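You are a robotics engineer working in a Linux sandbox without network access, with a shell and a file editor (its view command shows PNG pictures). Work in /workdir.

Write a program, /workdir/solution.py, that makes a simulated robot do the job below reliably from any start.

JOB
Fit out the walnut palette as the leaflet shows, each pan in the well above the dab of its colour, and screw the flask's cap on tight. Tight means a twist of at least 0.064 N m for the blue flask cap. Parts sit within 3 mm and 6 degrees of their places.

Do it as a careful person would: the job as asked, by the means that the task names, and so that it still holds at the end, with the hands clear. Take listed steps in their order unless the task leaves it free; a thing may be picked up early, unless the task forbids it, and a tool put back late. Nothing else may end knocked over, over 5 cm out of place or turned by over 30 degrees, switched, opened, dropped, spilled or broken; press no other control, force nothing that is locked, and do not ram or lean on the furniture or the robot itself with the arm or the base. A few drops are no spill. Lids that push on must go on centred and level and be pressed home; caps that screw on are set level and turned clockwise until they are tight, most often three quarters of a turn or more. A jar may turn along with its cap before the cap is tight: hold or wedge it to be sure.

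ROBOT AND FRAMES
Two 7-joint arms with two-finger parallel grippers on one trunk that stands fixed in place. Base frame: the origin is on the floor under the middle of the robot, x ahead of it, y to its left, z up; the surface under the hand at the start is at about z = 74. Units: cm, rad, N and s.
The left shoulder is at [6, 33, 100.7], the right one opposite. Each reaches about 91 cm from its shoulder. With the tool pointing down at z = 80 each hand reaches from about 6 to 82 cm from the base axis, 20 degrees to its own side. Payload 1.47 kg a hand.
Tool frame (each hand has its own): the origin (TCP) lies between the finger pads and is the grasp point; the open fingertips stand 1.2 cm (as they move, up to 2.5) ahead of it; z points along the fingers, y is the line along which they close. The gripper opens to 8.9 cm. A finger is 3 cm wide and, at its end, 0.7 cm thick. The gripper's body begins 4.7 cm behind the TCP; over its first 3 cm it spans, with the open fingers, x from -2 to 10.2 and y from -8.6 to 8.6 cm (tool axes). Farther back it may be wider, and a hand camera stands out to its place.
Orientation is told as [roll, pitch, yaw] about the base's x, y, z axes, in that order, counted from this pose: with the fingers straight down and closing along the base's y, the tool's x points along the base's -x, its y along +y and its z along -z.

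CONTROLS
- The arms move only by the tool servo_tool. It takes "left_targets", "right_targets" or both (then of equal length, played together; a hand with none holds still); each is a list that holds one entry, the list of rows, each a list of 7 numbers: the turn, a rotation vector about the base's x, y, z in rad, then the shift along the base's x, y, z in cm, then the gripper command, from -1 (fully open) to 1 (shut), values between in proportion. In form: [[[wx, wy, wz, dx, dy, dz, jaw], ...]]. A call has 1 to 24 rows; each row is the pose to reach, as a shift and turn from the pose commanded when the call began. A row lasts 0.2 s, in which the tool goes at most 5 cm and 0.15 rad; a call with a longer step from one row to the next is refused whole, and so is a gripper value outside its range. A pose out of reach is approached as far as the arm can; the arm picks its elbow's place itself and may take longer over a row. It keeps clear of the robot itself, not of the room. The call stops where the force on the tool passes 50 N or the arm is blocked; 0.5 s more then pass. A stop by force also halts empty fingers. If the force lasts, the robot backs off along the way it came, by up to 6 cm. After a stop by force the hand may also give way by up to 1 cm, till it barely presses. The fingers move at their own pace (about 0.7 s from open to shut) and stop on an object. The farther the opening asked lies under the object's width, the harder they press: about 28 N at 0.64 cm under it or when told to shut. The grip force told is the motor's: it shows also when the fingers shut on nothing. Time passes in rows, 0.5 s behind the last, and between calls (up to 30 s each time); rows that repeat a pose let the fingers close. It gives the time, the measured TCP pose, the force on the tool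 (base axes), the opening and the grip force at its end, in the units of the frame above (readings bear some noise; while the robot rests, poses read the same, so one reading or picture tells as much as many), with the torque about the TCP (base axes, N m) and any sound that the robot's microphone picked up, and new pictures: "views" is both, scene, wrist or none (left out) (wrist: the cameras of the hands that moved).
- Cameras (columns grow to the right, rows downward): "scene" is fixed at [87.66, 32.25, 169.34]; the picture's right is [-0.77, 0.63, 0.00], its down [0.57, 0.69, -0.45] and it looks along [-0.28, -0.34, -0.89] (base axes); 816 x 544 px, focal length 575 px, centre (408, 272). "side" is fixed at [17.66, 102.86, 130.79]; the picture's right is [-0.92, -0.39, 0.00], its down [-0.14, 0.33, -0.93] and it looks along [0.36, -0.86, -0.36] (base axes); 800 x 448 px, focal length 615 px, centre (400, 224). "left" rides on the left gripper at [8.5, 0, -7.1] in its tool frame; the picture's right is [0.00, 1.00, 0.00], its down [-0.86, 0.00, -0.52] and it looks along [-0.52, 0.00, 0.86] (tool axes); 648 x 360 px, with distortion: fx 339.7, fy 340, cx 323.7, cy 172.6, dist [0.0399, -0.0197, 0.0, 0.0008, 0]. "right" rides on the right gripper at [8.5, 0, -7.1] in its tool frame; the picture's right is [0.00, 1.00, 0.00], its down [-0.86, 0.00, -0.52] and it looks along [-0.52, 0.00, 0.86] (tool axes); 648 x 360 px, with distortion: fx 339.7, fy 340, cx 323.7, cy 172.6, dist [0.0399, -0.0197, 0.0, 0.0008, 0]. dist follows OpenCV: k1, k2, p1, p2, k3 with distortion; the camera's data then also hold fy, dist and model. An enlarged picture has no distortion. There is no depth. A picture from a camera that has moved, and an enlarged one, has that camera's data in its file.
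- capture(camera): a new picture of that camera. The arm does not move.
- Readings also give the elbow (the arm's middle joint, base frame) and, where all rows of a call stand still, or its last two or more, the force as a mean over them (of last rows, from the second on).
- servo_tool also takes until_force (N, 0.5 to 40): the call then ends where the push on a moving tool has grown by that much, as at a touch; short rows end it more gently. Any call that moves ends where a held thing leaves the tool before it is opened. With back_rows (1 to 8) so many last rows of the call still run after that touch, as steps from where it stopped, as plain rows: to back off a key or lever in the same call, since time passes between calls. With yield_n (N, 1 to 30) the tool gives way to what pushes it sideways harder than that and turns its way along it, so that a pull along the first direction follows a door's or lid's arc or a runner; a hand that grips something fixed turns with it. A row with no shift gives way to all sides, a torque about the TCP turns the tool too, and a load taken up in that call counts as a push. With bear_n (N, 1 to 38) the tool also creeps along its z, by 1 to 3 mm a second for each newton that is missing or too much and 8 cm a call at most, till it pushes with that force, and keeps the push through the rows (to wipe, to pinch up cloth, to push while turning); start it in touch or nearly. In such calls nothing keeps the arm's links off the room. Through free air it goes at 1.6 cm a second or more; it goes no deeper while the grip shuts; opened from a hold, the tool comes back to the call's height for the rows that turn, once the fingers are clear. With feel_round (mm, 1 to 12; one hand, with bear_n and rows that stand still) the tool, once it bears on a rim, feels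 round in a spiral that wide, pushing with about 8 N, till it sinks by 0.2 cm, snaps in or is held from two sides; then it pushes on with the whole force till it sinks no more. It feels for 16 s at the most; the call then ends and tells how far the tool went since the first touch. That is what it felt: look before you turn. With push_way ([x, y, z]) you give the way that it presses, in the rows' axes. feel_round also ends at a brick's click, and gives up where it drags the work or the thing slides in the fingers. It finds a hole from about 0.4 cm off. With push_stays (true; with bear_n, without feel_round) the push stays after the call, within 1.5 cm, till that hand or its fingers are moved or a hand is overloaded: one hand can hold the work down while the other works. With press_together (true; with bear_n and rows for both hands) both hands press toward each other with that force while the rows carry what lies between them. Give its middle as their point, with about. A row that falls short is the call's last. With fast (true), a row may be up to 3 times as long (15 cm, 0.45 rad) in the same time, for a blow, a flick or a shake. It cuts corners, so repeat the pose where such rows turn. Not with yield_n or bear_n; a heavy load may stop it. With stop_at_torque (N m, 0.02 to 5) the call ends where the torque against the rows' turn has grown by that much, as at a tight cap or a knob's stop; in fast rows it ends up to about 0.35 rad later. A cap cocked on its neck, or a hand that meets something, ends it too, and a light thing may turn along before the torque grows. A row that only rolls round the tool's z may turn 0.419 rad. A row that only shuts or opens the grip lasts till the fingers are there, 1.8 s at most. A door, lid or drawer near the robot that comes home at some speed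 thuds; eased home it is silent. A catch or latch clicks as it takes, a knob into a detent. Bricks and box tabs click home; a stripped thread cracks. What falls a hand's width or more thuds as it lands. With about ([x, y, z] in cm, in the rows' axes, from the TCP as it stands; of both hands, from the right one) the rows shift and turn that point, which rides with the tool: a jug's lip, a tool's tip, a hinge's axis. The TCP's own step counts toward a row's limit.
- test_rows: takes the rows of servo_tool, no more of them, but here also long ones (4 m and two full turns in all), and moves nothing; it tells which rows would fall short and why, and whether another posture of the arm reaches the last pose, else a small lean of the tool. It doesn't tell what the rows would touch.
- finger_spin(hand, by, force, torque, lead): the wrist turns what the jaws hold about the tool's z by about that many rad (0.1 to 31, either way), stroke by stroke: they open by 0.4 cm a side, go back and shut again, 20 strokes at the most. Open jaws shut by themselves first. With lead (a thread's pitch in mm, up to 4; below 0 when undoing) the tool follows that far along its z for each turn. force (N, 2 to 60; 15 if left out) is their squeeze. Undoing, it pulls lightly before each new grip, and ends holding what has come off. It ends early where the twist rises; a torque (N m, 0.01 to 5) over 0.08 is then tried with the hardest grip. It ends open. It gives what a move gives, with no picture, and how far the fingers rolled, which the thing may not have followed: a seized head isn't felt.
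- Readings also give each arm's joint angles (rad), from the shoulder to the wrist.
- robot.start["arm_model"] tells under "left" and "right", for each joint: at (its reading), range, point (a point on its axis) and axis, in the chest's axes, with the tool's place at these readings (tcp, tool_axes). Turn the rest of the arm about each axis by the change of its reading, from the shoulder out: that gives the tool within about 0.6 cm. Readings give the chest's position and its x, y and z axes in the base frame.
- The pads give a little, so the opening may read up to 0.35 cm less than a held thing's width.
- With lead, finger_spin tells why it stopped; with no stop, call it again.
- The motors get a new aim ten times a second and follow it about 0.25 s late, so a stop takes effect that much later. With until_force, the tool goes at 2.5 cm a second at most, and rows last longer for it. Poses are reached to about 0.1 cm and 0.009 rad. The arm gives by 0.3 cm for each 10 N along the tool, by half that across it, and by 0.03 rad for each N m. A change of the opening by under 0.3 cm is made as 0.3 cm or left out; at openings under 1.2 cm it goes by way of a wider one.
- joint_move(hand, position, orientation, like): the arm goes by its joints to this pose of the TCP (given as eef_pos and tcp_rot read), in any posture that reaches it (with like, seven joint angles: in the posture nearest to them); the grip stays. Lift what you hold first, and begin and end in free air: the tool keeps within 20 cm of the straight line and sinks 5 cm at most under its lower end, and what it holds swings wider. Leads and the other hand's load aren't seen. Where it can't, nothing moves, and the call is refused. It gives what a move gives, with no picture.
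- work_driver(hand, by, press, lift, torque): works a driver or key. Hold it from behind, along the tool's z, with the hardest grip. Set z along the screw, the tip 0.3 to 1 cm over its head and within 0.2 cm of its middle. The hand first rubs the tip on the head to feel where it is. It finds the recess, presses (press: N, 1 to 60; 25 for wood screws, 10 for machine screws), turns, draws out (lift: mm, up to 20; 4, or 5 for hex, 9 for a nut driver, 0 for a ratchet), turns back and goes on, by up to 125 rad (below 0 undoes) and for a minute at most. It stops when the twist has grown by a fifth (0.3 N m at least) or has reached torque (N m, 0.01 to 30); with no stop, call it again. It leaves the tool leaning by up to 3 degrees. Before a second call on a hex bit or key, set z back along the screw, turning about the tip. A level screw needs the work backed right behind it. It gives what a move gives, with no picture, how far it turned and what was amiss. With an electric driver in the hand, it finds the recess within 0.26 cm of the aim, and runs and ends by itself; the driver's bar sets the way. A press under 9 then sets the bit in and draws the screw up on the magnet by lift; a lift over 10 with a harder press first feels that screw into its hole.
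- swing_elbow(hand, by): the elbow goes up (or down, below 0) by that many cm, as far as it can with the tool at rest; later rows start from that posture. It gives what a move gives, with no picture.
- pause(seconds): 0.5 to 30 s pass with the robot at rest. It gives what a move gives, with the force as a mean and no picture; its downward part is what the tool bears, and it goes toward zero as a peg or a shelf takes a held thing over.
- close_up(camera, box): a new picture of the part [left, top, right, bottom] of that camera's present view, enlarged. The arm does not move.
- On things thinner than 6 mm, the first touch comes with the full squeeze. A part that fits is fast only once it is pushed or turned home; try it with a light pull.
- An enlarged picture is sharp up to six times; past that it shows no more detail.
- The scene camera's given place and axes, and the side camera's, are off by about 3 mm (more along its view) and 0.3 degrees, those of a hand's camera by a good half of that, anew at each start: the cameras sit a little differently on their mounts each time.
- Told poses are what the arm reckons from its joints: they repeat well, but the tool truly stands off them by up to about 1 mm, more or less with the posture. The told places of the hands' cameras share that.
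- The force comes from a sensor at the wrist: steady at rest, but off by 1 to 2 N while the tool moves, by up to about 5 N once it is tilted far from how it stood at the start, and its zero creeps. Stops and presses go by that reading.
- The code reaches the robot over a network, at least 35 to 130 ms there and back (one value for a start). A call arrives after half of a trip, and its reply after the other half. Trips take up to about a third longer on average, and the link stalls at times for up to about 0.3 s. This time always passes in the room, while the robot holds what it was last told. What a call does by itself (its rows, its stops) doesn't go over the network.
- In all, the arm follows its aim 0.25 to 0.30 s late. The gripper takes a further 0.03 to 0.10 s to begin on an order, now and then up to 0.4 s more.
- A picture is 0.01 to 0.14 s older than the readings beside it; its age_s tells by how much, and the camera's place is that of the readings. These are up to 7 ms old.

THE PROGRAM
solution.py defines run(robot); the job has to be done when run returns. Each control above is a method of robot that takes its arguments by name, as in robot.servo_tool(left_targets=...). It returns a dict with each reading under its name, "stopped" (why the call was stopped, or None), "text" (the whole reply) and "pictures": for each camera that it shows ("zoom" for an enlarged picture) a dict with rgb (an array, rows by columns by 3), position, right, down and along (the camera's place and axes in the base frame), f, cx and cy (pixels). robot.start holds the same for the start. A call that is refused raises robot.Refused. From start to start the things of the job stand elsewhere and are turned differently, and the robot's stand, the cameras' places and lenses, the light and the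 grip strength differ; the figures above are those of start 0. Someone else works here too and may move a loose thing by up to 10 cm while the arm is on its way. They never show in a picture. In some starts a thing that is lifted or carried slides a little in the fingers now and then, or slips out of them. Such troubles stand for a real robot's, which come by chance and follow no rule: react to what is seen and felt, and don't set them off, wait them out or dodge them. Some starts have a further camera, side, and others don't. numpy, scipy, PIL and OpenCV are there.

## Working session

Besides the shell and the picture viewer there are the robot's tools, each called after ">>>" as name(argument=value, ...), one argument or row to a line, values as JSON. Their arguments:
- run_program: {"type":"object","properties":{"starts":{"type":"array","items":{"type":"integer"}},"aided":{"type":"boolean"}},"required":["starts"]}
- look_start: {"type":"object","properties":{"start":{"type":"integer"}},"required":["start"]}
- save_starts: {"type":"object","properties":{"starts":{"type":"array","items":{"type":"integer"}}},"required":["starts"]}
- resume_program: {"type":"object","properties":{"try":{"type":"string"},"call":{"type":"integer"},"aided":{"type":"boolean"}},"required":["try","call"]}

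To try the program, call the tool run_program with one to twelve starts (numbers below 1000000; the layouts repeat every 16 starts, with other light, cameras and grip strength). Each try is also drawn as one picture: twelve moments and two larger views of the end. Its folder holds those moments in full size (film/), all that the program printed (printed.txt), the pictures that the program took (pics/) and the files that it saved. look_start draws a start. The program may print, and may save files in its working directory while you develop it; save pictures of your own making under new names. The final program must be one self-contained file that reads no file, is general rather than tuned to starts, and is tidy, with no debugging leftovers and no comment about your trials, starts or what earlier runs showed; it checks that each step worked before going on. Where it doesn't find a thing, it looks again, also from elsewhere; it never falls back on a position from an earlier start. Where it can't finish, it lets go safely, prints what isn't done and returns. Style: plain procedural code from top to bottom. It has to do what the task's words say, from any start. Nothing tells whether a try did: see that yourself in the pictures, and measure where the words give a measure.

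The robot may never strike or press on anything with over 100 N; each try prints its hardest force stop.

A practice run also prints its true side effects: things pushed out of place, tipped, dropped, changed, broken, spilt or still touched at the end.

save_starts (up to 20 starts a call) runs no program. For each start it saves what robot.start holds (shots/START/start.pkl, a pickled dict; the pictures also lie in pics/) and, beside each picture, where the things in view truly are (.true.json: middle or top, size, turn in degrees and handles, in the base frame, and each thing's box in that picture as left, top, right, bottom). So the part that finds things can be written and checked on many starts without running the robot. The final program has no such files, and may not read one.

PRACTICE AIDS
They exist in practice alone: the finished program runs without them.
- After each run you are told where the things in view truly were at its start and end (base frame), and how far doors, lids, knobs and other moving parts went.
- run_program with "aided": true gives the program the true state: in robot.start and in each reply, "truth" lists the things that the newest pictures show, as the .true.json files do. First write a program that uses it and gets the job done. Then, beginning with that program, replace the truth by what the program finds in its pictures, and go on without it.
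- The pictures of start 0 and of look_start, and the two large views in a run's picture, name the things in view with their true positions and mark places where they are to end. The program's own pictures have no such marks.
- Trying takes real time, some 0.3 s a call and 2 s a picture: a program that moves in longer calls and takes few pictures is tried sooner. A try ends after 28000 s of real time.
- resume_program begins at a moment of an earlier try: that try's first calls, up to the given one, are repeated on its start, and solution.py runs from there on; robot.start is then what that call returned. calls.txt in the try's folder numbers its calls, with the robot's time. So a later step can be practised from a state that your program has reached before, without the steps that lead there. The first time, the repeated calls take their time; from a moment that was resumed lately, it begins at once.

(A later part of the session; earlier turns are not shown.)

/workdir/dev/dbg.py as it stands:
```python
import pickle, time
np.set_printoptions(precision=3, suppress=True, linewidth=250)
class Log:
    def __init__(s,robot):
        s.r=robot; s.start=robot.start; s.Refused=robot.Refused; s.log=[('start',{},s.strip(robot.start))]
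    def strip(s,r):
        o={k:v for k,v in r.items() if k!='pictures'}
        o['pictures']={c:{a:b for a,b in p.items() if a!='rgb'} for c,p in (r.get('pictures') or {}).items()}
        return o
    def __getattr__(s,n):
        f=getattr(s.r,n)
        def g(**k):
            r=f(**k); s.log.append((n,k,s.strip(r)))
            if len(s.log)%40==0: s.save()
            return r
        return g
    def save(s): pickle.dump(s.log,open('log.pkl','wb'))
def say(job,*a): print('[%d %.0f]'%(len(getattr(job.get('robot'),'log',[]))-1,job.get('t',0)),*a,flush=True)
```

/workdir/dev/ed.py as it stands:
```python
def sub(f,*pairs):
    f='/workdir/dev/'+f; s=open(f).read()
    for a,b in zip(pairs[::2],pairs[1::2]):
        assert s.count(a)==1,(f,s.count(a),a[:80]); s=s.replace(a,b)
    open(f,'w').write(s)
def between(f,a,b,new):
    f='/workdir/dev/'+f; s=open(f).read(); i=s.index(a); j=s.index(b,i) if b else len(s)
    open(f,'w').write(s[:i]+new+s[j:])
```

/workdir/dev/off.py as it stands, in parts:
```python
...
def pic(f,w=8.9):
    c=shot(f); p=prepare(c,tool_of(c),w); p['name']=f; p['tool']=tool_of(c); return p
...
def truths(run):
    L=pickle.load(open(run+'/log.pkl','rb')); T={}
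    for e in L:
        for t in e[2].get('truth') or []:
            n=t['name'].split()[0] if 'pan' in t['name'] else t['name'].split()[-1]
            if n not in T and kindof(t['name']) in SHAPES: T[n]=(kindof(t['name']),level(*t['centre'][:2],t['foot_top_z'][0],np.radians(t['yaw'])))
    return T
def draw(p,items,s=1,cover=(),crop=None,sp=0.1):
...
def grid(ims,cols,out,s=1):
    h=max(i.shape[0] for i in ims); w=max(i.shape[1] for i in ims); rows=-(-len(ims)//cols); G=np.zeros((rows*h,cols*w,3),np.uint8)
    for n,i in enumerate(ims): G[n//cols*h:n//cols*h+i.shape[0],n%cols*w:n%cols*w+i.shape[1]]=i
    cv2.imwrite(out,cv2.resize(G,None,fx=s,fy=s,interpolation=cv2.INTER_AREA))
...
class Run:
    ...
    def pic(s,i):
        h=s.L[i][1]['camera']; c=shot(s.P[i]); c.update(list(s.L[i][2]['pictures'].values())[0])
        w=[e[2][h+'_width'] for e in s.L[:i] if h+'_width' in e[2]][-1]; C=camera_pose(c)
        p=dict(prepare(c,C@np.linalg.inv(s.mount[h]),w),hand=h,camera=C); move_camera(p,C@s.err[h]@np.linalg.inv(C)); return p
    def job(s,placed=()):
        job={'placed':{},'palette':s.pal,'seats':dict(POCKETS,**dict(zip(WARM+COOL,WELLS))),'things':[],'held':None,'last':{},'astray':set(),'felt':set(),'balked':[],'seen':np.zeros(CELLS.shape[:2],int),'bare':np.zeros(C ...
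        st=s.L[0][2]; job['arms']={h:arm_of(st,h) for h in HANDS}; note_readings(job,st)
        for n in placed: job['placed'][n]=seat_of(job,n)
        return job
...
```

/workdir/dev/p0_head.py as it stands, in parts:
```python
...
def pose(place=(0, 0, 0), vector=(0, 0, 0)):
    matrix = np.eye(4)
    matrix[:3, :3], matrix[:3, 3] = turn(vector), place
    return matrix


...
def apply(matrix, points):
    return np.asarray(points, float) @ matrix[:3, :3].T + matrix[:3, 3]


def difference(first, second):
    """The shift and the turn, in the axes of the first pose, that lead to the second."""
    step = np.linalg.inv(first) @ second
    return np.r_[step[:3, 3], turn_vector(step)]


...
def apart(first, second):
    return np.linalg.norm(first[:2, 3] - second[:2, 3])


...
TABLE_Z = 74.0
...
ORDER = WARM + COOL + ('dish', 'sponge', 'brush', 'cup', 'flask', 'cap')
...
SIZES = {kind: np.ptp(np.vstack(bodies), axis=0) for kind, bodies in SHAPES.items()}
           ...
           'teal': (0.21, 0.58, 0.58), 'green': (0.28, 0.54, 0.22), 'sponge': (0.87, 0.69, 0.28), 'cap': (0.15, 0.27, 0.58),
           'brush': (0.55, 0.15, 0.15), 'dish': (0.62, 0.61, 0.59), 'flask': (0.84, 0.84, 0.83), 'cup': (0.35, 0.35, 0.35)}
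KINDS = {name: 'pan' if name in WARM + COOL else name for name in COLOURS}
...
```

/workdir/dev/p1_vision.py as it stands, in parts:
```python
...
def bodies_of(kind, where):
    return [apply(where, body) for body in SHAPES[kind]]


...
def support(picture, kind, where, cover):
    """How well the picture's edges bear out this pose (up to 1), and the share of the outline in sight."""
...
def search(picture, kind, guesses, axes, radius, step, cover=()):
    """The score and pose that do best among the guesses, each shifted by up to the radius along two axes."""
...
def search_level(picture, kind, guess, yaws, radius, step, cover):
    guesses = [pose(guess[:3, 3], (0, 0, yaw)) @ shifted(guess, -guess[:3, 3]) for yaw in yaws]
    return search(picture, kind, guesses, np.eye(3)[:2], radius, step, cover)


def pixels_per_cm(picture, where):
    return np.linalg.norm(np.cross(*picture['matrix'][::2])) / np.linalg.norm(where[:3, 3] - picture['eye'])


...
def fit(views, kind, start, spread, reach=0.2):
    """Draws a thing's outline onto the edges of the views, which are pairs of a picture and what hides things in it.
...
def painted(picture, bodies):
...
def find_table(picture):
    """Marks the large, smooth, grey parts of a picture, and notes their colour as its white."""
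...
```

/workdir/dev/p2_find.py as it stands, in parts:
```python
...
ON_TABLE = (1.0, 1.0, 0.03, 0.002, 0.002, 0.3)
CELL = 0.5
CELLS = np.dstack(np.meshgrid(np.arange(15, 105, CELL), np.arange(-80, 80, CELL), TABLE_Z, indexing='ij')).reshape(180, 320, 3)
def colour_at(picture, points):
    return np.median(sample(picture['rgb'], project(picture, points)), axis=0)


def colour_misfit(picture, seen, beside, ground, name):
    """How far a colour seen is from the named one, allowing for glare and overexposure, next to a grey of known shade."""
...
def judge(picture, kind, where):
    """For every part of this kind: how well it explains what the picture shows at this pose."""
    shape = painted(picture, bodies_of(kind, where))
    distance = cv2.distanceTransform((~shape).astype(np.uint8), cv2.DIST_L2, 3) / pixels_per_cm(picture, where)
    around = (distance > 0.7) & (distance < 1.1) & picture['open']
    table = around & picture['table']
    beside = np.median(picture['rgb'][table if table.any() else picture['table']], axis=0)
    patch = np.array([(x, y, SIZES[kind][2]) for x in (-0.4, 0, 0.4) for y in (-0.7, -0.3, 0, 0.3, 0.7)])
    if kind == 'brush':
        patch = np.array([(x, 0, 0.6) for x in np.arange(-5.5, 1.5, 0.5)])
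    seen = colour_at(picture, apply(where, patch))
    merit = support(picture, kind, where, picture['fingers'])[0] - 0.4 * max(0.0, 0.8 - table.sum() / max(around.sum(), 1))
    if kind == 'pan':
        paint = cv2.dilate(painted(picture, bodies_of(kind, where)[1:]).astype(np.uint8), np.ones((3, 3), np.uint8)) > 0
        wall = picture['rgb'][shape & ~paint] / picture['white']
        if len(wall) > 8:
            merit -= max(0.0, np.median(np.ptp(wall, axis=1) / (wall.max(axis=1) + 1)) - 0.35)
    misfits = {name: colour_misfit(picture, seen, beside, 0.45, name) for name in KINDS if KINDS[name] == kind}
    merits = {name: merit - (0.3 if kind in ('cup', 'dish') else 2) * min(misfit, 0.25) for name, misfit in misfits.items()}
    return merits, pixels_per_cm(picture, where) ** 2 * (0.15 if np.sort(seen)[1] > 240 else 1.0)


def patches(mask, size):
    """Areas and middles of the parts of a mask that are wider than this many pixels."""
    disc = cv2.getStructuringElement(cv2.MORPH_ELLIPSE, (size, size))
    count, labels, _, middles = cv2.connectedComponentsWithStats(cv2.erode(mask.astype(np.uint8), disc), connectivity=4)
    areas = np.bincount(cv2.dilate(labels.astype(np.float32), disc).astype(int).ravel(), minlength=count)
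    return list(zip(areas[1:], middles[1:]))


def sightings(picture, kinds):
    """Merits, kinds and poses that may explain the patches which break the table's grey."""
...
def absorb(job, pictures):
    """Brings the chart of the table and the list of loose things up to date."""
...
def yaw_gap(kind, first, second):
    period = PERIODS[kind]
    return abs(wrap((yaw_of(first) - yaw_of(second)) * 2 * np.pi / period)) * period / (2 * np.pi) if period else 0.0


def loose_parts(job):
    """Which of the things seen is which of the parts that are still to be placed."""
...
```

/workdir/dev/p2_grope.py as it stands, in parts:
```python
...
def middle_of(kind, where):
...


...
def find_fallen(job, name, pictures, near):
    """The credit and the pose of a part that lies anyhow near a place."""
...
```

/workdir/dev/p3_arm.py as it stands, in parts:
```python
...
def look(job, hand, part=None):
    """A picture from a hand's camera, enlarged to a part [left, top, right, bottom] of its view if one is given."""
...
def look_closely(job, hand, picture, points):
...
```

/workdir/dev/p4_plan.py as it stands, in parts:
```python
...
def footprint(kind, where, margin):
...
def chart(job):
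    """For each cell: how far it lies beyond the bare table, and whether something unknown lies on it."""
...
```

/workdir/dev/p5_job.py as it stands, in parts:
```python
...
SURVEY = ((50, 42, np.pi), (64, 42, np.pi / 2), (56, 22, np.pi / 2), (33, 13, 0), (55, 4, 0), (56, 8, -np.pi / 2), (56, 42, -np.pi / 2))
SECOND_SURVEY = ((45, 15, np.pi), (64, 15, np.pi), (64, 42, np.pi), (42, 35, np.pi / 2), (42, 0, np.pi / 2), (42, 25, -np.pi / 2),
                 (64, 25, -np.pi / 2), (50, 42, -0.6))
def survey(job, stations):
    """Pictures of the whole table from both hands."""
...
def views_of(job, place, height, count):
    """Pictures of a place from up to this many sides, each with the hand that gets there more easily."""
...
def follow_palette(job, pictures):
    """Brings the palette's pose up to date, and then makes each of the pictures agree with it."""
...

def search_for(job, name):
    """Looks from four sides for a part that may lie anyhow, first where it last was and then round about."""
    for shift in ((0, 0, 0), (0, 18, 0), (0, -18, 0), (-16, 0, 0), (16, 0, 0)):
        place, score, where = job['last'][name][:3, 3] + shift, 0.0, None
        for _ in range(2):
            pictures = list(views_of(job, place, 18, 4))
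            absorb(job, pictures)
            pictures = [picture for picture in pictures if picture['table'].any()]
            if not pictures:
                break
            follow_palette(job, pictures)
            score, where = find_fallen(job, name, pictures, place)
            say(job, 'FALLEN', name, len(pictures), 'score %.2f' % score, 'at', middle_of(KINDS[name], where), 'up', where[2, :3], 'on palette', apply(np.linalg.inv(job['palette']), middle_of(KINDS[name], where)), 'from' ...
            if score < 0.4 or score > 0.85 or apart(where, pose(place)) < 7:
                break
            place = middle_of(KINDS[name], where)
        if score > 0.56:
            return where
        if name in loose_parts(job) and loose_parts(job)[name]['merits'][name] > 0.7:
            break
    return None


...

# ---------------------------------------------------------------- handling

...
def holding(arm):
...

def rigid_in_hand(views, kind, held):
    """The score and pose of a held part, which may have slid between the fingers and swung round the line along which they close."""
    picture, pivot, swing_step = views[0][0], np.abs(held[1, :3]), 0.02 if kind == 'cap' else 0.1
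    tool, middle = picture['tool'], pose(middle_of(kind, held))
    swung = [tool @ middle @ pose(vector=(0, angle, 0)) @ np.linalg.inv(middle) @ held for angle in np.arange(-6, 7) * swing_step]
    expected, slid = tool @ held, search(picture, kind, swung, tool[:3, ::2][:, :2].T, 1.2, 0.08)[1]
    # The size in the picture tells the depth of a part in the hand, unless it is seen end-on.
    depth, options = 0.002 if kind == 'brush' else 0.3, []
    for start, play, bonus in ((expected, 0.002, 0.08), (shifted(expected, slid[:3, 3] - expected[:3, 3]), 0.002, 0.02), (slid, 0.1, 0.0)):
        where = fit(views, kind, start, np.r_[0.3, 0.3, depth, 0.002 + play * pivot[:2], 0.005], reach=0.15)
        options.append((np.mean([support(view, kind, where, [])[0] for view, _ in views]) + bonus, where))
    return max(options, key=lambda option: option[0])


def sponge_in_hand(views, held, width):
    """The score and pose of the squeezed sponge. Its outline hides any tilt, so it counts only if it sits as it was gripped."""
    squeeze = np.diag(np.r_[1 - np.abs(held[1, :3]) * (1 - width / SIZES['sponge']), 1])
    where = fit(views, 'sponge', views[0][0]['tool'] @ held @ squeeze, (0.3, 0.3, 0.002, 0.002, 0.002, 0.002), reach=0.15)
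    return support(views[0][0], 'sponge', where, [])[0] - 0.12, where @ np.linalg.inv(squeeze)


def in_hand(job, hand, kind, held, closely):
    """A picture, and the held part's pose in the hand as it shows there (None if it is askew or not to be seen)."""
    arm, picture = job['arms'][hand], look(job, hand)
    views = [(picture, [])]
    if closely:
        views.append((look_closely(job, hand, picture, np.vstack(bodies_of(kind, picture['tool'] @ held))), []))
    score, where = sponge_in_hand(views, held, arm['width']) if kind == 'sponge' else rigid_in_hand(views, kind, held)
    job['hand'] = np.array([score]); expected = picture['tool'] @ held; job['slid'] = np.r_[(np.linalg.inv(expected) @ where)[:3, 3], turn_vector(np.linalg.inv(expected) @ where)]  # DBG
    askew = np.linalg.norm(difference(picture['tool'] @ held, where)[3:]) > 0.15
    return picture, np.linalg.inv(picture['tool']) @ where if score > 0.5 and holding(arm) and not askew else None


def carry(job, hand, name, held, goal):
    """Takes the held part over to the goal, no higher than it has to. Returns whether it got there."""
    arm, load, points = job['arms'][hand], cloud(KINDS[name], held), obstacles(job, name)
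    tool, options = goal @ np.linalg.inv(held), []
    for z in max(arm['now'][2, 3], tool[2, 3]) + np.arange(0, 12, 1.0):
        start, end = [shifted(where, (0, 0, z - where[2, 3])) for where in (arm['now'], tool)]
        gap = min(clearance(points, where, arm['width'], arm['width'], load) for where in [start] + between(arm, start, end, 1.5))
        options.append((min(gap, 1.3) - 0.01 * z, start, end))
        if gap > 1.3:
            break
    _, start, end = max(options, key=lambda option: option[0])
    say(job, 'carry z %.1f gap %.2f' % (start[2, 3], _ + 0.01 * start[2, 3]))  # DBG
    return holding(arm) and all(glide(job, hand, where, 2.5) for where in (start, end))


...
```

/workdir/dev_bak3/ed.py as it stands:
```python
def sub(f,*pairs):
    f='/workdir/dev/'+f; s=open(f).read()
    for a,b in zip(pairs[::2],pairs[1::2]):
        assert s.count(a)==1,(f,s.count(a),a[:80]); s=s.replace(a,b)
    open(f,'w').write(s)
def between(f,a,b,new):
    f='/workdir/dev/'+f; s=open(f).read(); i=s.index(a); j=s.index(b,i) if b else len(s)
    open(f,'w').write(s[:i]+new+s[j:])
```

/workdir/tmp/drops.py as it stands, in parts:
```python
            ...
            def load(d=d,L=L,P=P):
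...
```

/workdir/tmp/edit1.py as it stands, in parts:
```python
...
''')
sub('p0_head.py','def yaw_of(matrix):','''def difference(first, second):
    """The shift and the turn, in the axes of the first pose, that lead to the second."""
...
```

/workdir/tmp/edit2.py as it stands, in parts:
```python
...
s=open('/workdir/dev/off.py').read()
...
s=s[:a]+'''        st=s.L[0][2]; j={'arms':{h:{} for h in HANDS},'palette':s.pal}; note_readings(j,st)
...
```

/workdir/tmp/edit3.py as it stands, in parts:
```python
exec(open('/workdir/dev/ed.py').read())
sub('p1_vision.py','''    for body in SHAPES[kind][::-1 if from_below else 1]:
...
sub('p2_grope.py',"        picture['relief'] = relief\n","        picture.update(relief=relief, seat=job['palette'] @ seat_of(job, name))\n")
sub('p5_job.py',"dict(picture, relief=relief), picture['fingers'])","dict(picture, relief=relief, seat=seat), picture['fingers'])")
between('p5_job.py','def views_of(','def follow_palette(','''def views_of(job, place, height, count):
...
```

View /workdir/tmp/o.png

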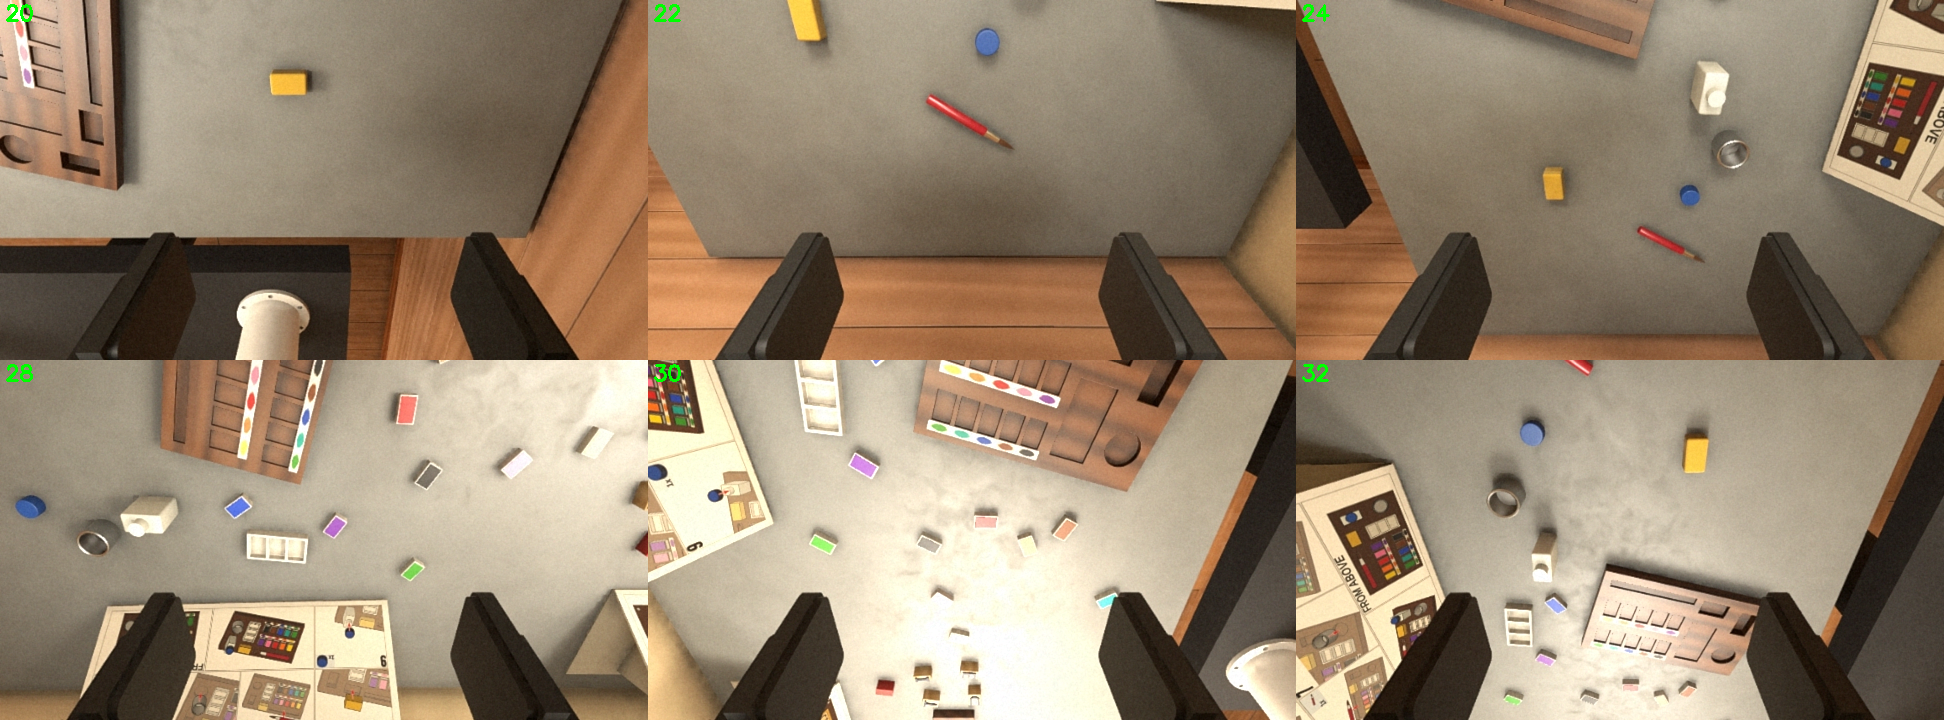

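```bash
cd /workdir && cat > tmp/e5.py <<'E'
exec(open('/workdir/dev/off.py').read())
def say(*a): pass
for r in sys.argv[1:]:
    R=Run(r); k,W=truths(R.dir)['brush']
    for i in R.first:
        p=R.pic(i)
        if support(p,'brush',W,p['fingers'])[1]<0.8: continue
        find_table(p); w=search_level(p,'brush',W,(0,),0.6,0.15,p['fingers'])[1]; w=fit([(p,p['fingers'])],'brush',w,ON_TABLE)
        shape=painted(p,bodies_of('brush',w)); dist=cv2.distanceTransform((~shape).astype(np.uint8),cv2.DIST_L2,3)/pixels_per_cm(p,w)
        around=(dist>0.7)&(dist<1.1)&p['open']; table=around&p['table']; beside=np.median(p['rgb'][table if table.any() else p['table']],axis=0)
        seen=colour_at(p,apply(w,np.array([(x,0,0.6) for x in np.arange(-5.5,1.5,0.5)])))
        S=[(round(m,2),round(float(np.degrees(yaw_gap('brush',x,W))))) for m,kk,x in sightings(p,['brush']) if apart(x,W)<4]
        print(r[4:],i,'sup %.2f'%support(p,'brush',w,p['fingers'])[0],'table %.2f'%(table.sum()/around.sum()),'misfit %.2f'%colour_misfit(p,seen,beside,0.45,'brush'),'seen',(seen/p['white']/(beside/p['white']).mean()*0.45).round(2),'merit %.2f'%judge(p,'brush',w)[0]['brush'],'scale %.1f'%pixels_per_cm(p,w),S,flush=True)
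E
timeout 550 python3 tmp/e5.py 016_start15 016_start14 016_start10 016_start6 016_start19 016_start7 016_start8 016_start12; python3 - <<'E'
import pickle
L=pickle.load(open('/workdir/runs/016_start10/log.pkl','rb'))
for i in range(333,350):
    for t in L[i][2].get('truth') or []:
        if 'brush' in t['name']: print(i,t['centre'],t.get('tilt'),t['foot_top_z'],L[i][2].get('right_tcp_rot'))
E
```

```text
start15 22 sup 0.78 table 0.57 misfit 0.17 seen [0.77 0.38 0.42] merit 0.35 scale 8.0 [(np.float64(0.41), 1)]
start15 24 sup 0.77 table 0.54 misfit 0.11 seen [0.71 0.21 0.24] merit 0.44 scale 6.3 [(np.float64(0.44), 1)]
start15 26 sup 0.78 table 0.19 misfit 0.10 seen [0.74 0.2  0.23] merit 0.33 scale 5.1 [(np.float64(0.37), 0)]
start14 10 sup 0.79 table 0.03 misfit 0.09 seen [0.68 0.34 0.36] merit 0.31 scale 5.5 []
start14 12 sup 0.77 table 0.73 misfit 0.09 seen [0.68 0.33 0.36] merit 0.57 scale 7.3 [(np.float64(0.58), 0)]
start14 14 sup 0.77 table 0.77 misfit 0.10 seen [0.7  0.34 0.37] merit 0.55 scale 7.5 [(np.float64(0.42), 177)]
start14 16 sup 0.71 table 0.42 misfit 0.03 seen [0.54 0.15 0.18] merit 0.49 scale 5.1 [(np.float64(0.5), 1)]
start14 26 sup 0.76 table 0.42 misfit 0.06 seen [0.6  0.28 0.32] merit 0.49 scale 5.5 []
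start14 28 sup 0.79 table 0.79 misfit 0.10 seen [0.67 0.35 0.39] merit 0.59 scale 7.4 [(np.float64(0.58), 0)]
start14 30 sup 0.85 table 0.90 misfit 0.07 seen [0.62 0.32 0.35] merit 0.70 scale 7.6 [(np.float64(0.7), 0)]
start14 32 sup 0.72 table 0.55 misfit 0.01 seen [0.54 0.2  0.22] merit 0.59 scale 5.2 [(np.float64(0.63), 1)]
start10 12 sup 0.81 table 0.65 misfit 0.10 seen [0.73 0.19 0.22] merit 0.55 scale 6.0 [(np.float64(0.56), 0)]
start10 14 sup 0.80 table 0.60 misfit 0.09 seen [0.72 0.19 0.22] merit 0.53 scale 5.6 [(np.float64(0.48), 0)]
start10 24 sup 0.76 table 0.75 misfit 0.10 seen [0.66 0.2  0.23] merit 0.55 scale 7.6 [(np.float64(0.55), 0)]
start10 26 sup 0.75 table 0.61 misfit 0.03 seen [0.54 0.15 0.18] merit 0.62 scale 5.3 [(np.float64(0.55), 1)]
start10 28 sup 0.79 table 0.68 misfit 0.09 seen [0.67 0.19 0.22] merit 0.57 scale 6.4 [(np.float64(0.56), 0)]
start10 32 sup 0.78 table 0.67 misfit 0.07 seen [0.46 0.14 0.16] merit 0.58 scale 7.0 [(np.float64(0.55), 1)]
start6 12 sup 0.78 table 0.63 misfit 0.10 seen [0.69 0.19 0.22] merit 0.52 scale 6.4 [(np.float64(0.48), 0)]
start6 14 sup 0.78 table 0.72 misfit 0.11 seen [0.71 0.2  0.24] merit 0.52 scale 6.0 [(np.float64(0.52), 0)]
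start6 24 sup 0.78 table 0.76 misfit 0.10 seen [0.67 0.27 0.31] merit 0.56 scale 7.9 [(np.float64(0.57), 1)]
start6 26 sup 0.72 table 0.42 misfit 0.05 seen [0.48 0.13 0.15] merit 0.47 scale 5.5 []
start6 28 sup 0.75 table 0.79 misfit 0.08 seen [0.63 0.18 0.22] merit 0.59 scale 6.8 [(np.float64(0.59), 0)]
start6 32 sup 0.81 table 0.62 misfit 0.05 seen [0.59 0.32 0.34] merit 0.63 scale 6.6 [(np.float64(0.62), 1)]
start19 12 sup 0.76 table 0.65 misfit 0.09 seen [0.7  0.27 0.3 ] merit 0.52 scale 7.3 [(np.float64(0.51), 1), (np.float64(0.51), 0)]
start19 14 sup 0.76 table 0.68 misfit 0.05 seen [0.6  0.22 0.25] merit 0.61 scale 6.6 [(np.float64(0.61), 0)]
start19 26 sup 0.73 table 0.68 misfit 0.04 seen [0.49 0.17 0.2 ] merit 0.60 scale 6.3 [(np.float64(0.62), 1)]
start19 28 sup 0.79 table 0.74 misfit 0.07 seen [0.64 0.28 0.31] merit 0.63 scale 7.7 [(np.float64(0.61), 0)]
start19 32 sup 0.79 table 0.63 misfit 0.03 seen [0.39 0.15 0.17] merit 0.65 scale 6.5 [(np.float64(0.65), 0)]
start7 12 sup 0.82 table 0.72 misfit 0.06 seen [0.64 0.16 0.19] merit 0.67 scale 6.9 [(np.float64(0.67), 1)]
start7 14 sup 0.82 table 0.69 misfit 0.07 seen [0.66 0.17 0.2 ] merit 0.63 scale 6.3 [(np.float64(0.63), 0)]
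start7 26 sup 0.72 table 0.60 misfit 0.03 seen [0.56 0.19 0.22] merit 0.58 scale 5.8 [(np.float64(0.58), 0)]
start7 28 sup 0.83 table 0.71 misfit 0.06 seen [0.62 0.17 0.2 ] merit 0.67 scale 7.3 [(np.float64(0.67), 0)]
start7 32 sup 0.70 table 0.82 misfit 0.07 seen [0.6  0.36 0.39] merit 0.56 scale 6.6 [(np.float64(0.51), 1)]
start8 12 sup 0.83 table 0.75 misfit 0.05 seen [0.58 0.17 0.2 ] merit 0.70 scale 7.1 [(np.float64(0.7), 1)]
start8 14 sup 0.84 table 0.83 misfit 0.08 seen [0.63 0.18 0.22] merit 0.68 scale 6.9 [(np.float64(0.68), 0)]
start8 16 sup 0.75 table 0.49 misfit 0.05 seen [0.59 0.17 0.2 ] merit 0.52 scale 4.7 [(np.float64(0.5), 1)]
start8 26 sup 0.79 table 0.50 misfit 0.04 seen [0.44 0.14 0.16] merit 0.60 scale 5.7 []
start8 28 sup 0.82 table 0.78 misfit 0.04 seen [0.55 0.17 0.19] merit 0.73 scale 7.4 [(np.float64(0.73), 1)]
start8 32 sup 0.71 table 0.59 misfit 0.02 seen [0.45 0.24 0.26] merit 0.59 scale 5.8 [(np.float64(0.35), 175)]
start12 12 sup 0.79 table 0.47 misfit 0.08 seen [0.63 0.18 0.22] merit 0.50 scale 6.7 [(np.float64(0.49), 0)]
start12 14 sup 0.79 table 0.59 misfit 0.07 seen [0.64 0.17 0.21] merit 0.57 scale 6.5 [(np.float64(0.57), 0)]
start12 26 sup 0.60 table 0.29 misfit 0.05 seen [0.59 0.26 0.28] merit 0.29 scale 5.4 []
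start12 28 sup 0.77 table 0.62 misfit 0.07 seen [0.62 0.19 0.22] merit 0.56 scale 7.0 [(np.float64(0.55), 0)]
start12 32 sup 0.71 table 0.70 misfit 0.06 seen [0.59 0.37 0.4 ] merit 0.55 scale 5.9 [(np.float64(0.57), 0)]
333 [73.9, -27.2, 74.6] 0 [74.0, 75.2] [0.002, -0.003, -1.063]
334 [73.8, -27.3, 75.5] 0 [74.9, 76.1] [0.0, -0.001, -1.063]
335 [73.9, -27.3, 83.2] 0 [82.6, 83.7] [0.002, -0.002, -1.061]
336 [54.4, -8.6, 83.0] 0 [82.4, 83.6] [0.002, 0.0, -2.969]
337 [54.4, -8.6, 83.0] 0 [82.4, 83.6] None
338 [54.3, -8.8, 76.8] 6 [75.6, 78.1] [-0.002, -0.113, -2.96]
339 [54.2, -8.8, 76.8] 6 [75.6, 78.0] None
340 [54.2, -8.8, 76.8] 6 [75.6, 78.1] None
341 [54.2, -8.7, 76.8] 6 [75.6, 78.0] [-0.002, -0.113, -2.96]
342 [54.2, -8.7, 76.8] 6 [75.6, 78.0] [-0.002, -0.113, -2.96]
343 [54.2, -8.7, 76.8] 6 [75.6, 78.0] [-0.002, -0.113, -2.96]
344 [54.2, -8.7, 76.8] 6 [75.6, 78.0] [-0.002, -0.113, -2.96]
345 [54.2, -8.7, 76.8] 6 [75.6, 78.0] None
346 [54.2, -8.7, 76.8] 6 [75.6, 78.0] None
347 [54.2, -8.6, 76.8] 6 [75.6, 78.0] [0.0, -0.11, -2.966]
348 [54.2, -8.6, 76.8] 6 [75.6, 78.0] [0.002, -0.11, -2.966]
349 [54.2, -8.6, 76.8] 6 [75.6, 78.0] [0.002, -0.11, -2.966]
```

```bash
cd /workdir && cat > tmp/edit4.py <<'E'
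exec(open('/workdir/dev/ed.py').read())
sub('p0_head.py',"'brush': (0.55, 0.15, 0.15)","'brush': (0.63, 0.17, 0.2)")
sub('p2_find.py','''    distance = cv2.distanceTransform((~shape).astype(np.uint8), cv2.DIST_L2, 3) / pixels_per_cm(picture, where)
    around = (distance > 0.7) & (distance < 1.1) & picture['open']
''','''    distance = cv2.distanceTransform((~shape).astype(np.uint8), cv2.DIST_L2, 3) / max(pixels_per_cm(picture, where), 8)
    around = (distance > 0.7) & (distance < 1.1) & picture['open']
''',"(0.3 if kind in ('cup', 'dish') else 2) * min(misfit, 0.25)","{'cup': 0.3, 'dish': 0.3, 'brush': 1.2}.get(kind, 2) * min(misfit, 0.25)")
between('p5_job.py','def rigid_in_hand(','def carry(','''def rigid_in_hand(views, kind, held):
    """The score and pose of a held part, which may have slid along the finger pads."""
    picture = views[0][0]
    expected = picture['tool'] @ held
    slid = search(picture, kind, [expected], picture['tool'][:3, [0, 2]].T, 1.2, 0.08)[1]
    # The size in the picture tells the depth of a part in the hand, unless it is seen end-on.
    spread, options = (0.3, 0.3, 0.002 if kind == 'brush' else 0.3, 0.002, 0.002, 0.005), []
    for start, bonus in ((expected, 0.08), (slid, 0.02)):
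        where = fit(views, kind, start, spread, reach=0.15)
        options.append((np.mean([support(view, kind, where, [])[0] for view, _ in views]) + bonus, where))
    return max(options, key=lambda option: option[0])


def sponge_in_hand(views, held, width):
    """The score and pose of the squeezed sponge. Its outline hides any slide, so it counts only if it sits as it was gripped."""
    squeeze = np.diag(np.r_[1 - np.abs(held[1, :3]) * (1 - width / SIZES['sponge']), 1])
    where = fit(views, 'sponge', views[0][0]['tool'] @ held @ squeeze, (0.3, 0.3, 0.002, 0.002, 0.002, 0.002), reach=0.15)
    return support(views[0][0], 'sponge', where, [])[0] - 0.12, where @ np.linalg.inv(squeeze)


def in_hand(job, hand, kind, held, closely):
    """A picture, and the held part's pose in the hand as it shows there (None if it is not to be seen there)."""
    arm, picture = job['arms'][hand], look(job, hand)
    views = [(picture, [])]
    if closely:
        views.append((look_closely(job, hand, picture, np.vstack(bodies_of(kind, picture['tool'] @ held))), []))
    score, where = sponge_in_hand(views, held, arm['width']) if kind == 'sponge' else rigid_in_hand(views, kind, held)
    job['hand'], job['slid'] = np.array([score]), difference(picture['tool'] @ held, where)  # DBG
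    return picture, np.linalg.inv(picture['tool']) @ where if score > 0.5 and holding(arm) else None


''')
between('p5_job.py','def search_for(','# ---------------------------------------------------------------- handling','''def search_for(job, name, places):
    """Looks at one place after another, from four sides, for a part that may lie anyhow. Returns its pose, or None."""
    for place in places:
        score, where = 0.0, None
        for _ in range(2):
            pictures = list(views_of(job, place, 18, 4))
            absorb(job, pictures)
            pictures = [picture for picture in pictures if picture['table'].any()]
            if not pictures:
                break
            follow_palette(job, pictures)
            score, where = find_fallen(job, name, pictures, place)
            say(job, 'FALLEN', name, len(pictures), 'score %.2f' % score, 'at', middle_of(KINDS[name], where), 'up', where[2, :3], 'on palette', apply(np.linalg.inv(job['palette']), middle_of(KINDS[name], where)), 'from', place)  # DBG
            if score < 0.4 or score > 0.85 or apart(where, pose(place)) < 7:
                break
            place = middle_of(KINDS[name], where)
        if score > 0.56:
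            return where
        if name in loose_parts(job) and loose_parts(job)[name]['merits'][name] > 0.7:
            break
    return None


def strange_places(job, kind):
    """Where unknown things lie on the table, those nearest in size to a part of this kind first."""
    beyond, clutter = chart(job)
    found = sorted(patches(clutter & (beyond < 0), 1), key=lambda patch: abs(np.log(patch[0] * CELL ** 2 / SIZES[kind][:2].prod())))
    return [CELLS[0, 0] + np.r_[middle[::-1] * CELL, 0] for _, middle in found[:4]]


def locate(job, name):
    """The pose of a part that is still to be placed, or None if it is nowhere to be seen."""
    kind, where = KINDS[name], None
    if name in job['last'] and (name in job['astray'] or name not in loose_parts(job)):
        job['astray'].discard(name)
        where = search_for(job, name, job['last'][name][:3, 3] + np.array([(0, 0, 0), (0, 18, 0), (0, -18, 0), (-16, 0, 0), (16, 0, 0)]))
    for stations in (SECOND_SURVEY, SURVEY):
        if where is None and name not in loose_parts(job):
            absorb(job, survey(job, stations))
        if where is None and name not in loose_parts(job):
            where = search_for(job, name, strange_places(job, kind))
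    thing = loose_parts(job).get(name)
    if where is None or (thing and apart(thing['pose'], where) < 1 and where[2, 2] > 0.99 and where[2, 3] < TABLE_Z + 0.5):
        return thing['pose'] if thing else None
    others = [thing for other, thing in loose_parts(job).items() if other != name]
    job['things'] = [thing for thing in job['things'] if any(thing is other for other in others)
                     or apart(thing['pose'], pose(middle_of(kind, where))) > SIZES[kind].max() / 2]
    job['bare'] += 20 * footprint(kind, where, 1.5)
    return where


''')
E
python3 tmp/edit4.py && cat > tmp/e6.py <<'E'
exec(open('/workdir/dev/off.py').read())
cv2.setNumThreads(1)
def say(*a): pass
for r in sys.argv[1:]:
    R=Run(r); T=truths(R.dir); job=R.job(); absorb(job,[R.pic(i) for i in R.first]); LP=loose_parts(job)
    pickle.dump(job,open('/workdir/tmp/job_%s.pkl'%r,'wb'))
    bad=[n for n in ORDER if n not in LP or (n in T and (apart(LP[n]['pose'],T[n][1])>0.6 or yaw_gap(KINDS[n],LP[n]['pose'],T[n][1])>0.15))]
    ph=[(round(float(max(t['merits'].values())),2),max(t['merits'],key=t['merits'].get)) for t in job['things'] if all(apart(t['pose'],u['pose'])>1.7 for u in LP.values())]
    low=sorted((round(float(t['merits'][n]),2),n) for n,t in LP.items())[:3]
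    print(r,'BAD',bad,'low',low,'phantom',sorted(ph)[::-1][:2],'strange',[p[:2].round().tolist() for p in strange_places(job,'brush')],flush=True)
E
(timeout 570 python3 tmp/e6.py 016_start15 016_start14 016_start10 016_start6 016_start19 016_start7 016_start8 016_start12 012_start9 > tmp/e6a.txt 2>&1 &); timeout 570 python3 tmp/e6.py 015_start0 015_start2 015_start3 015_start5 015_start11 015_start15 014_start1 014_start13 014_start4 > tmp/e6b.txt 2>&1; sleep 5; cat tmp/e6a.txt tmp/e6b.txt
```

```text
016_start15 BAD [] low [(0.63, 'cup'), (0.65, 'brush'), (0.69, 'black')] phantom [(0.52, 'red'), (0.51, 'cup')] strange [[55.0, 77.0], [71.0, 78.0], [57.0, 34.0], [56.0, 41.0]]
016_start14 BAD [] low [(0.61, 'flask'), (0.64, 'black'), (0.67, 'yellow')] phantom [(0.57, 'cup'), (0.54, 'sponge')] strange [[59.0, 52.0], [67.0, 49.0], [50.0, 51.0], [51.0, 44.0]]
016_start10 BAD [] low [(0.66, 'cup'), (0.66, 'yellow'), (0.67, 'black')] phantom [(0.47, 'sponge'), (0.47, 'cup')] strange [[59.0, 57.0], [50.0, 56.0], [67.0, 54.0], [60.0, 50.0]]
016_start6 BAD [] low [(0.66, 'black'), (0.66, 'teal'), (0.67, 'purple')] phantom [(0.56, 'sponge'), (0.54, 'red')] strange [[59.0, 47.0], [51.0, 46.0], [52.0, 39.0], [67.0, 44.0]]
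016_start19 BAD [] low [(0.62, 'black'), (0.62, 'pink'), (0.62, 'yellow')] phantom [(0.5, 'sponge'), (0.48, 'cup')] strange [[69.0, 57.0], [77.0, 54.0], [61.0, 56.0], [70.0, 50.0]]
016_start7 BAD [] low [(0.48, 'flask'), (0.57, 'yellow'), (0.59, 'pink')] phantom [(0.49, 'black'), (0.48, 'cup')] strange [[67.0, 55.0], [50.0, 57.0], [59.0, 58.0], [52.0, 49.0]]
016_start8 BAD [] low [(0.58, 'yellow'), (0.64, 'black'), (0.67, 'green')] phantom [(0.54, 'red'), (0.53, 'red')] strange [[51.0, 77.0], [67.0, 78.0], [52.0, 34.0], [51.0, 41.0]]
016_start12 BAD [] low [(0.58, 'yellow'), (0.62, 'flask'), (0.65, 'cup')] phantom [(0.52, 'sponge'), (0.46, 'cup')] strange [[59.0, 57.0], [67.0, 55.0], [50.0, 57.0], [60.0, 50.0]]
012_start9 BAD [] low [(0.67, 'black'), (0.7, 'green'), (0.71, 'teal')] phantom [(0.54, 'cup'), (0.54, 'black')] strange [[59.0, 47.0], [51.0, 46.0], [52.0, 39.0], [60.0, 40.0]]
015_start0 BAD [] low [(0.61, 'black'), (0.66, 'brown'), (0.67, 'teal')] phantom [(0.58, 'sponge'), (0.54, 'sponge')] strange [[56.0, 77.0], [57.0, 34.0], [72.0, 78.0], [56.0, 41.0]]
015_start2 BAD [] low [(0.56, 'yellow'), (0.59, 'flask'), (0.61, 'pink')] phantom [(0.52, 'sponge'), (0.51, 'cup')] strange [[72.0, 78.0], [56.0, 77.0], [56.0, 41.0], [57.0, 34.0]]
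015_start3 BAD [] low [(0.58, 'black'), (0.64, 'cup'), (0.65, 'brush')] phantom [(0.5, 'sponge'), (0.48, 'cup')] strange [[69.0, 57.0], [77.0, 55.0], [60.0, 56.0], [62.0, 49.0]]
015_start5 BAD [] low [(0.61, 'yellow'), (0.64, 'cup'), (0.65, 'black')] phantom [(0.54, 'sponge'), (0.49, 'black')] strange [[64.0, 58.0], [72.0, 55.0], [56.0, 56.0], [56.0, 50.0]]
015_start11 BAD [] low [(0.6, 'flask'), (0.65, 'black'), (0.68, 'brush')] phantom [(0.6, 'sponge'), (0.47, 'cup')] strange [[64.0, 57.0], [72.0, 54.0], [56.0, 56.0], [56.0, 49.0]]
015_start15 BAD [] low [(0.62, 'cup'), (0.65, 'brush'), (0.7, 'black')] phantom [(0.51, 'red'), (0.5, 'red')] strange [[55.0, 77.0], [72.0, 78.0], [57.0, 34.0], [56.0, 41.0]]
014_start1 BAD [] low [(0.63, 'cup'), (0.69, 'black'), (0.7, 'blue')] phantom [(0.5, 'cup'), (0.49, 'cup')] strange [[59.0, 78.0], [96.0, 29.0], [50.0, 73.0], [58.0, 72.0]]
014_start13 BAD [] low [(0.67, 'cup'), (0.7, 'blue'), (0.7, 'red')] phantom [(0.59, 'sponge'), (0.58, 'sponge')] strange [[60.0, 78.0], [50.0, 73.0], [52.0, 29.0], [59.0, 37.0]]
014_start4 BAD [] low [(0.64, 'black'), (0.67, 'pink'), (0.68, 'cup')] phantom [(0.56, 'sponge'), (0.51, 'cup')] strange [[65.0, 78.0], [64.0, 72.0], [57.0, 29.0], [56.0, 36.0]]
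```

```bash
cd /workdir && cat > tmp/e7.py <<'E'
exec(open('/workdir/dev/off.py').read())
def say(*a): pass
ims=[]
for r in sys.argv[1:]:
    R=Run(r); job=pickle.load(open('/workdir/tmp/job_%s.pkl'%r,'rb')); LP=loose_parts(job); ps=[R.pic(i) for i in R.first]; beyond=chart(job)[0]
    ph=sorted([t for t in job['things'] if all(apart(t['pose'],u['pose'])>1.7 for u in LP.values())],key=lambda t:-max(t['merits'].values()))[:4]
    for t in ph+sorted(LP.values(),key=lambda t:max(t['merits'].values()))[:2]:
        vis=[p for p in ps if support(p,t['kind'],t['pose'],p['fingers'])[1]>0.8]; p=max(vis,key=lambda p:pixels_per_cm(p,t['pose']))
        im=draw(p,[(t['kind'],t['pose'])],3,p['fingers'],crop=(middle_of(t['kind'],t['pose']),130,100),sp=0.2)
        n=max(t['merits'],key=t['merits'].get); cv2.putText(im,'%s %.2f %d,%d n%d'%(n,t['merits'][n],*t['pose'][:2,3],len(vis)),(2,14),0,0.5,(255,0,0),1); ims.append(im)
grid(ims,6,'tmp/o.png')
E
timeout 500 python3 tmp/e7.py 016_start7 016_start14 012_start9 015_start11 016_start8
```

```text
(no output)
```

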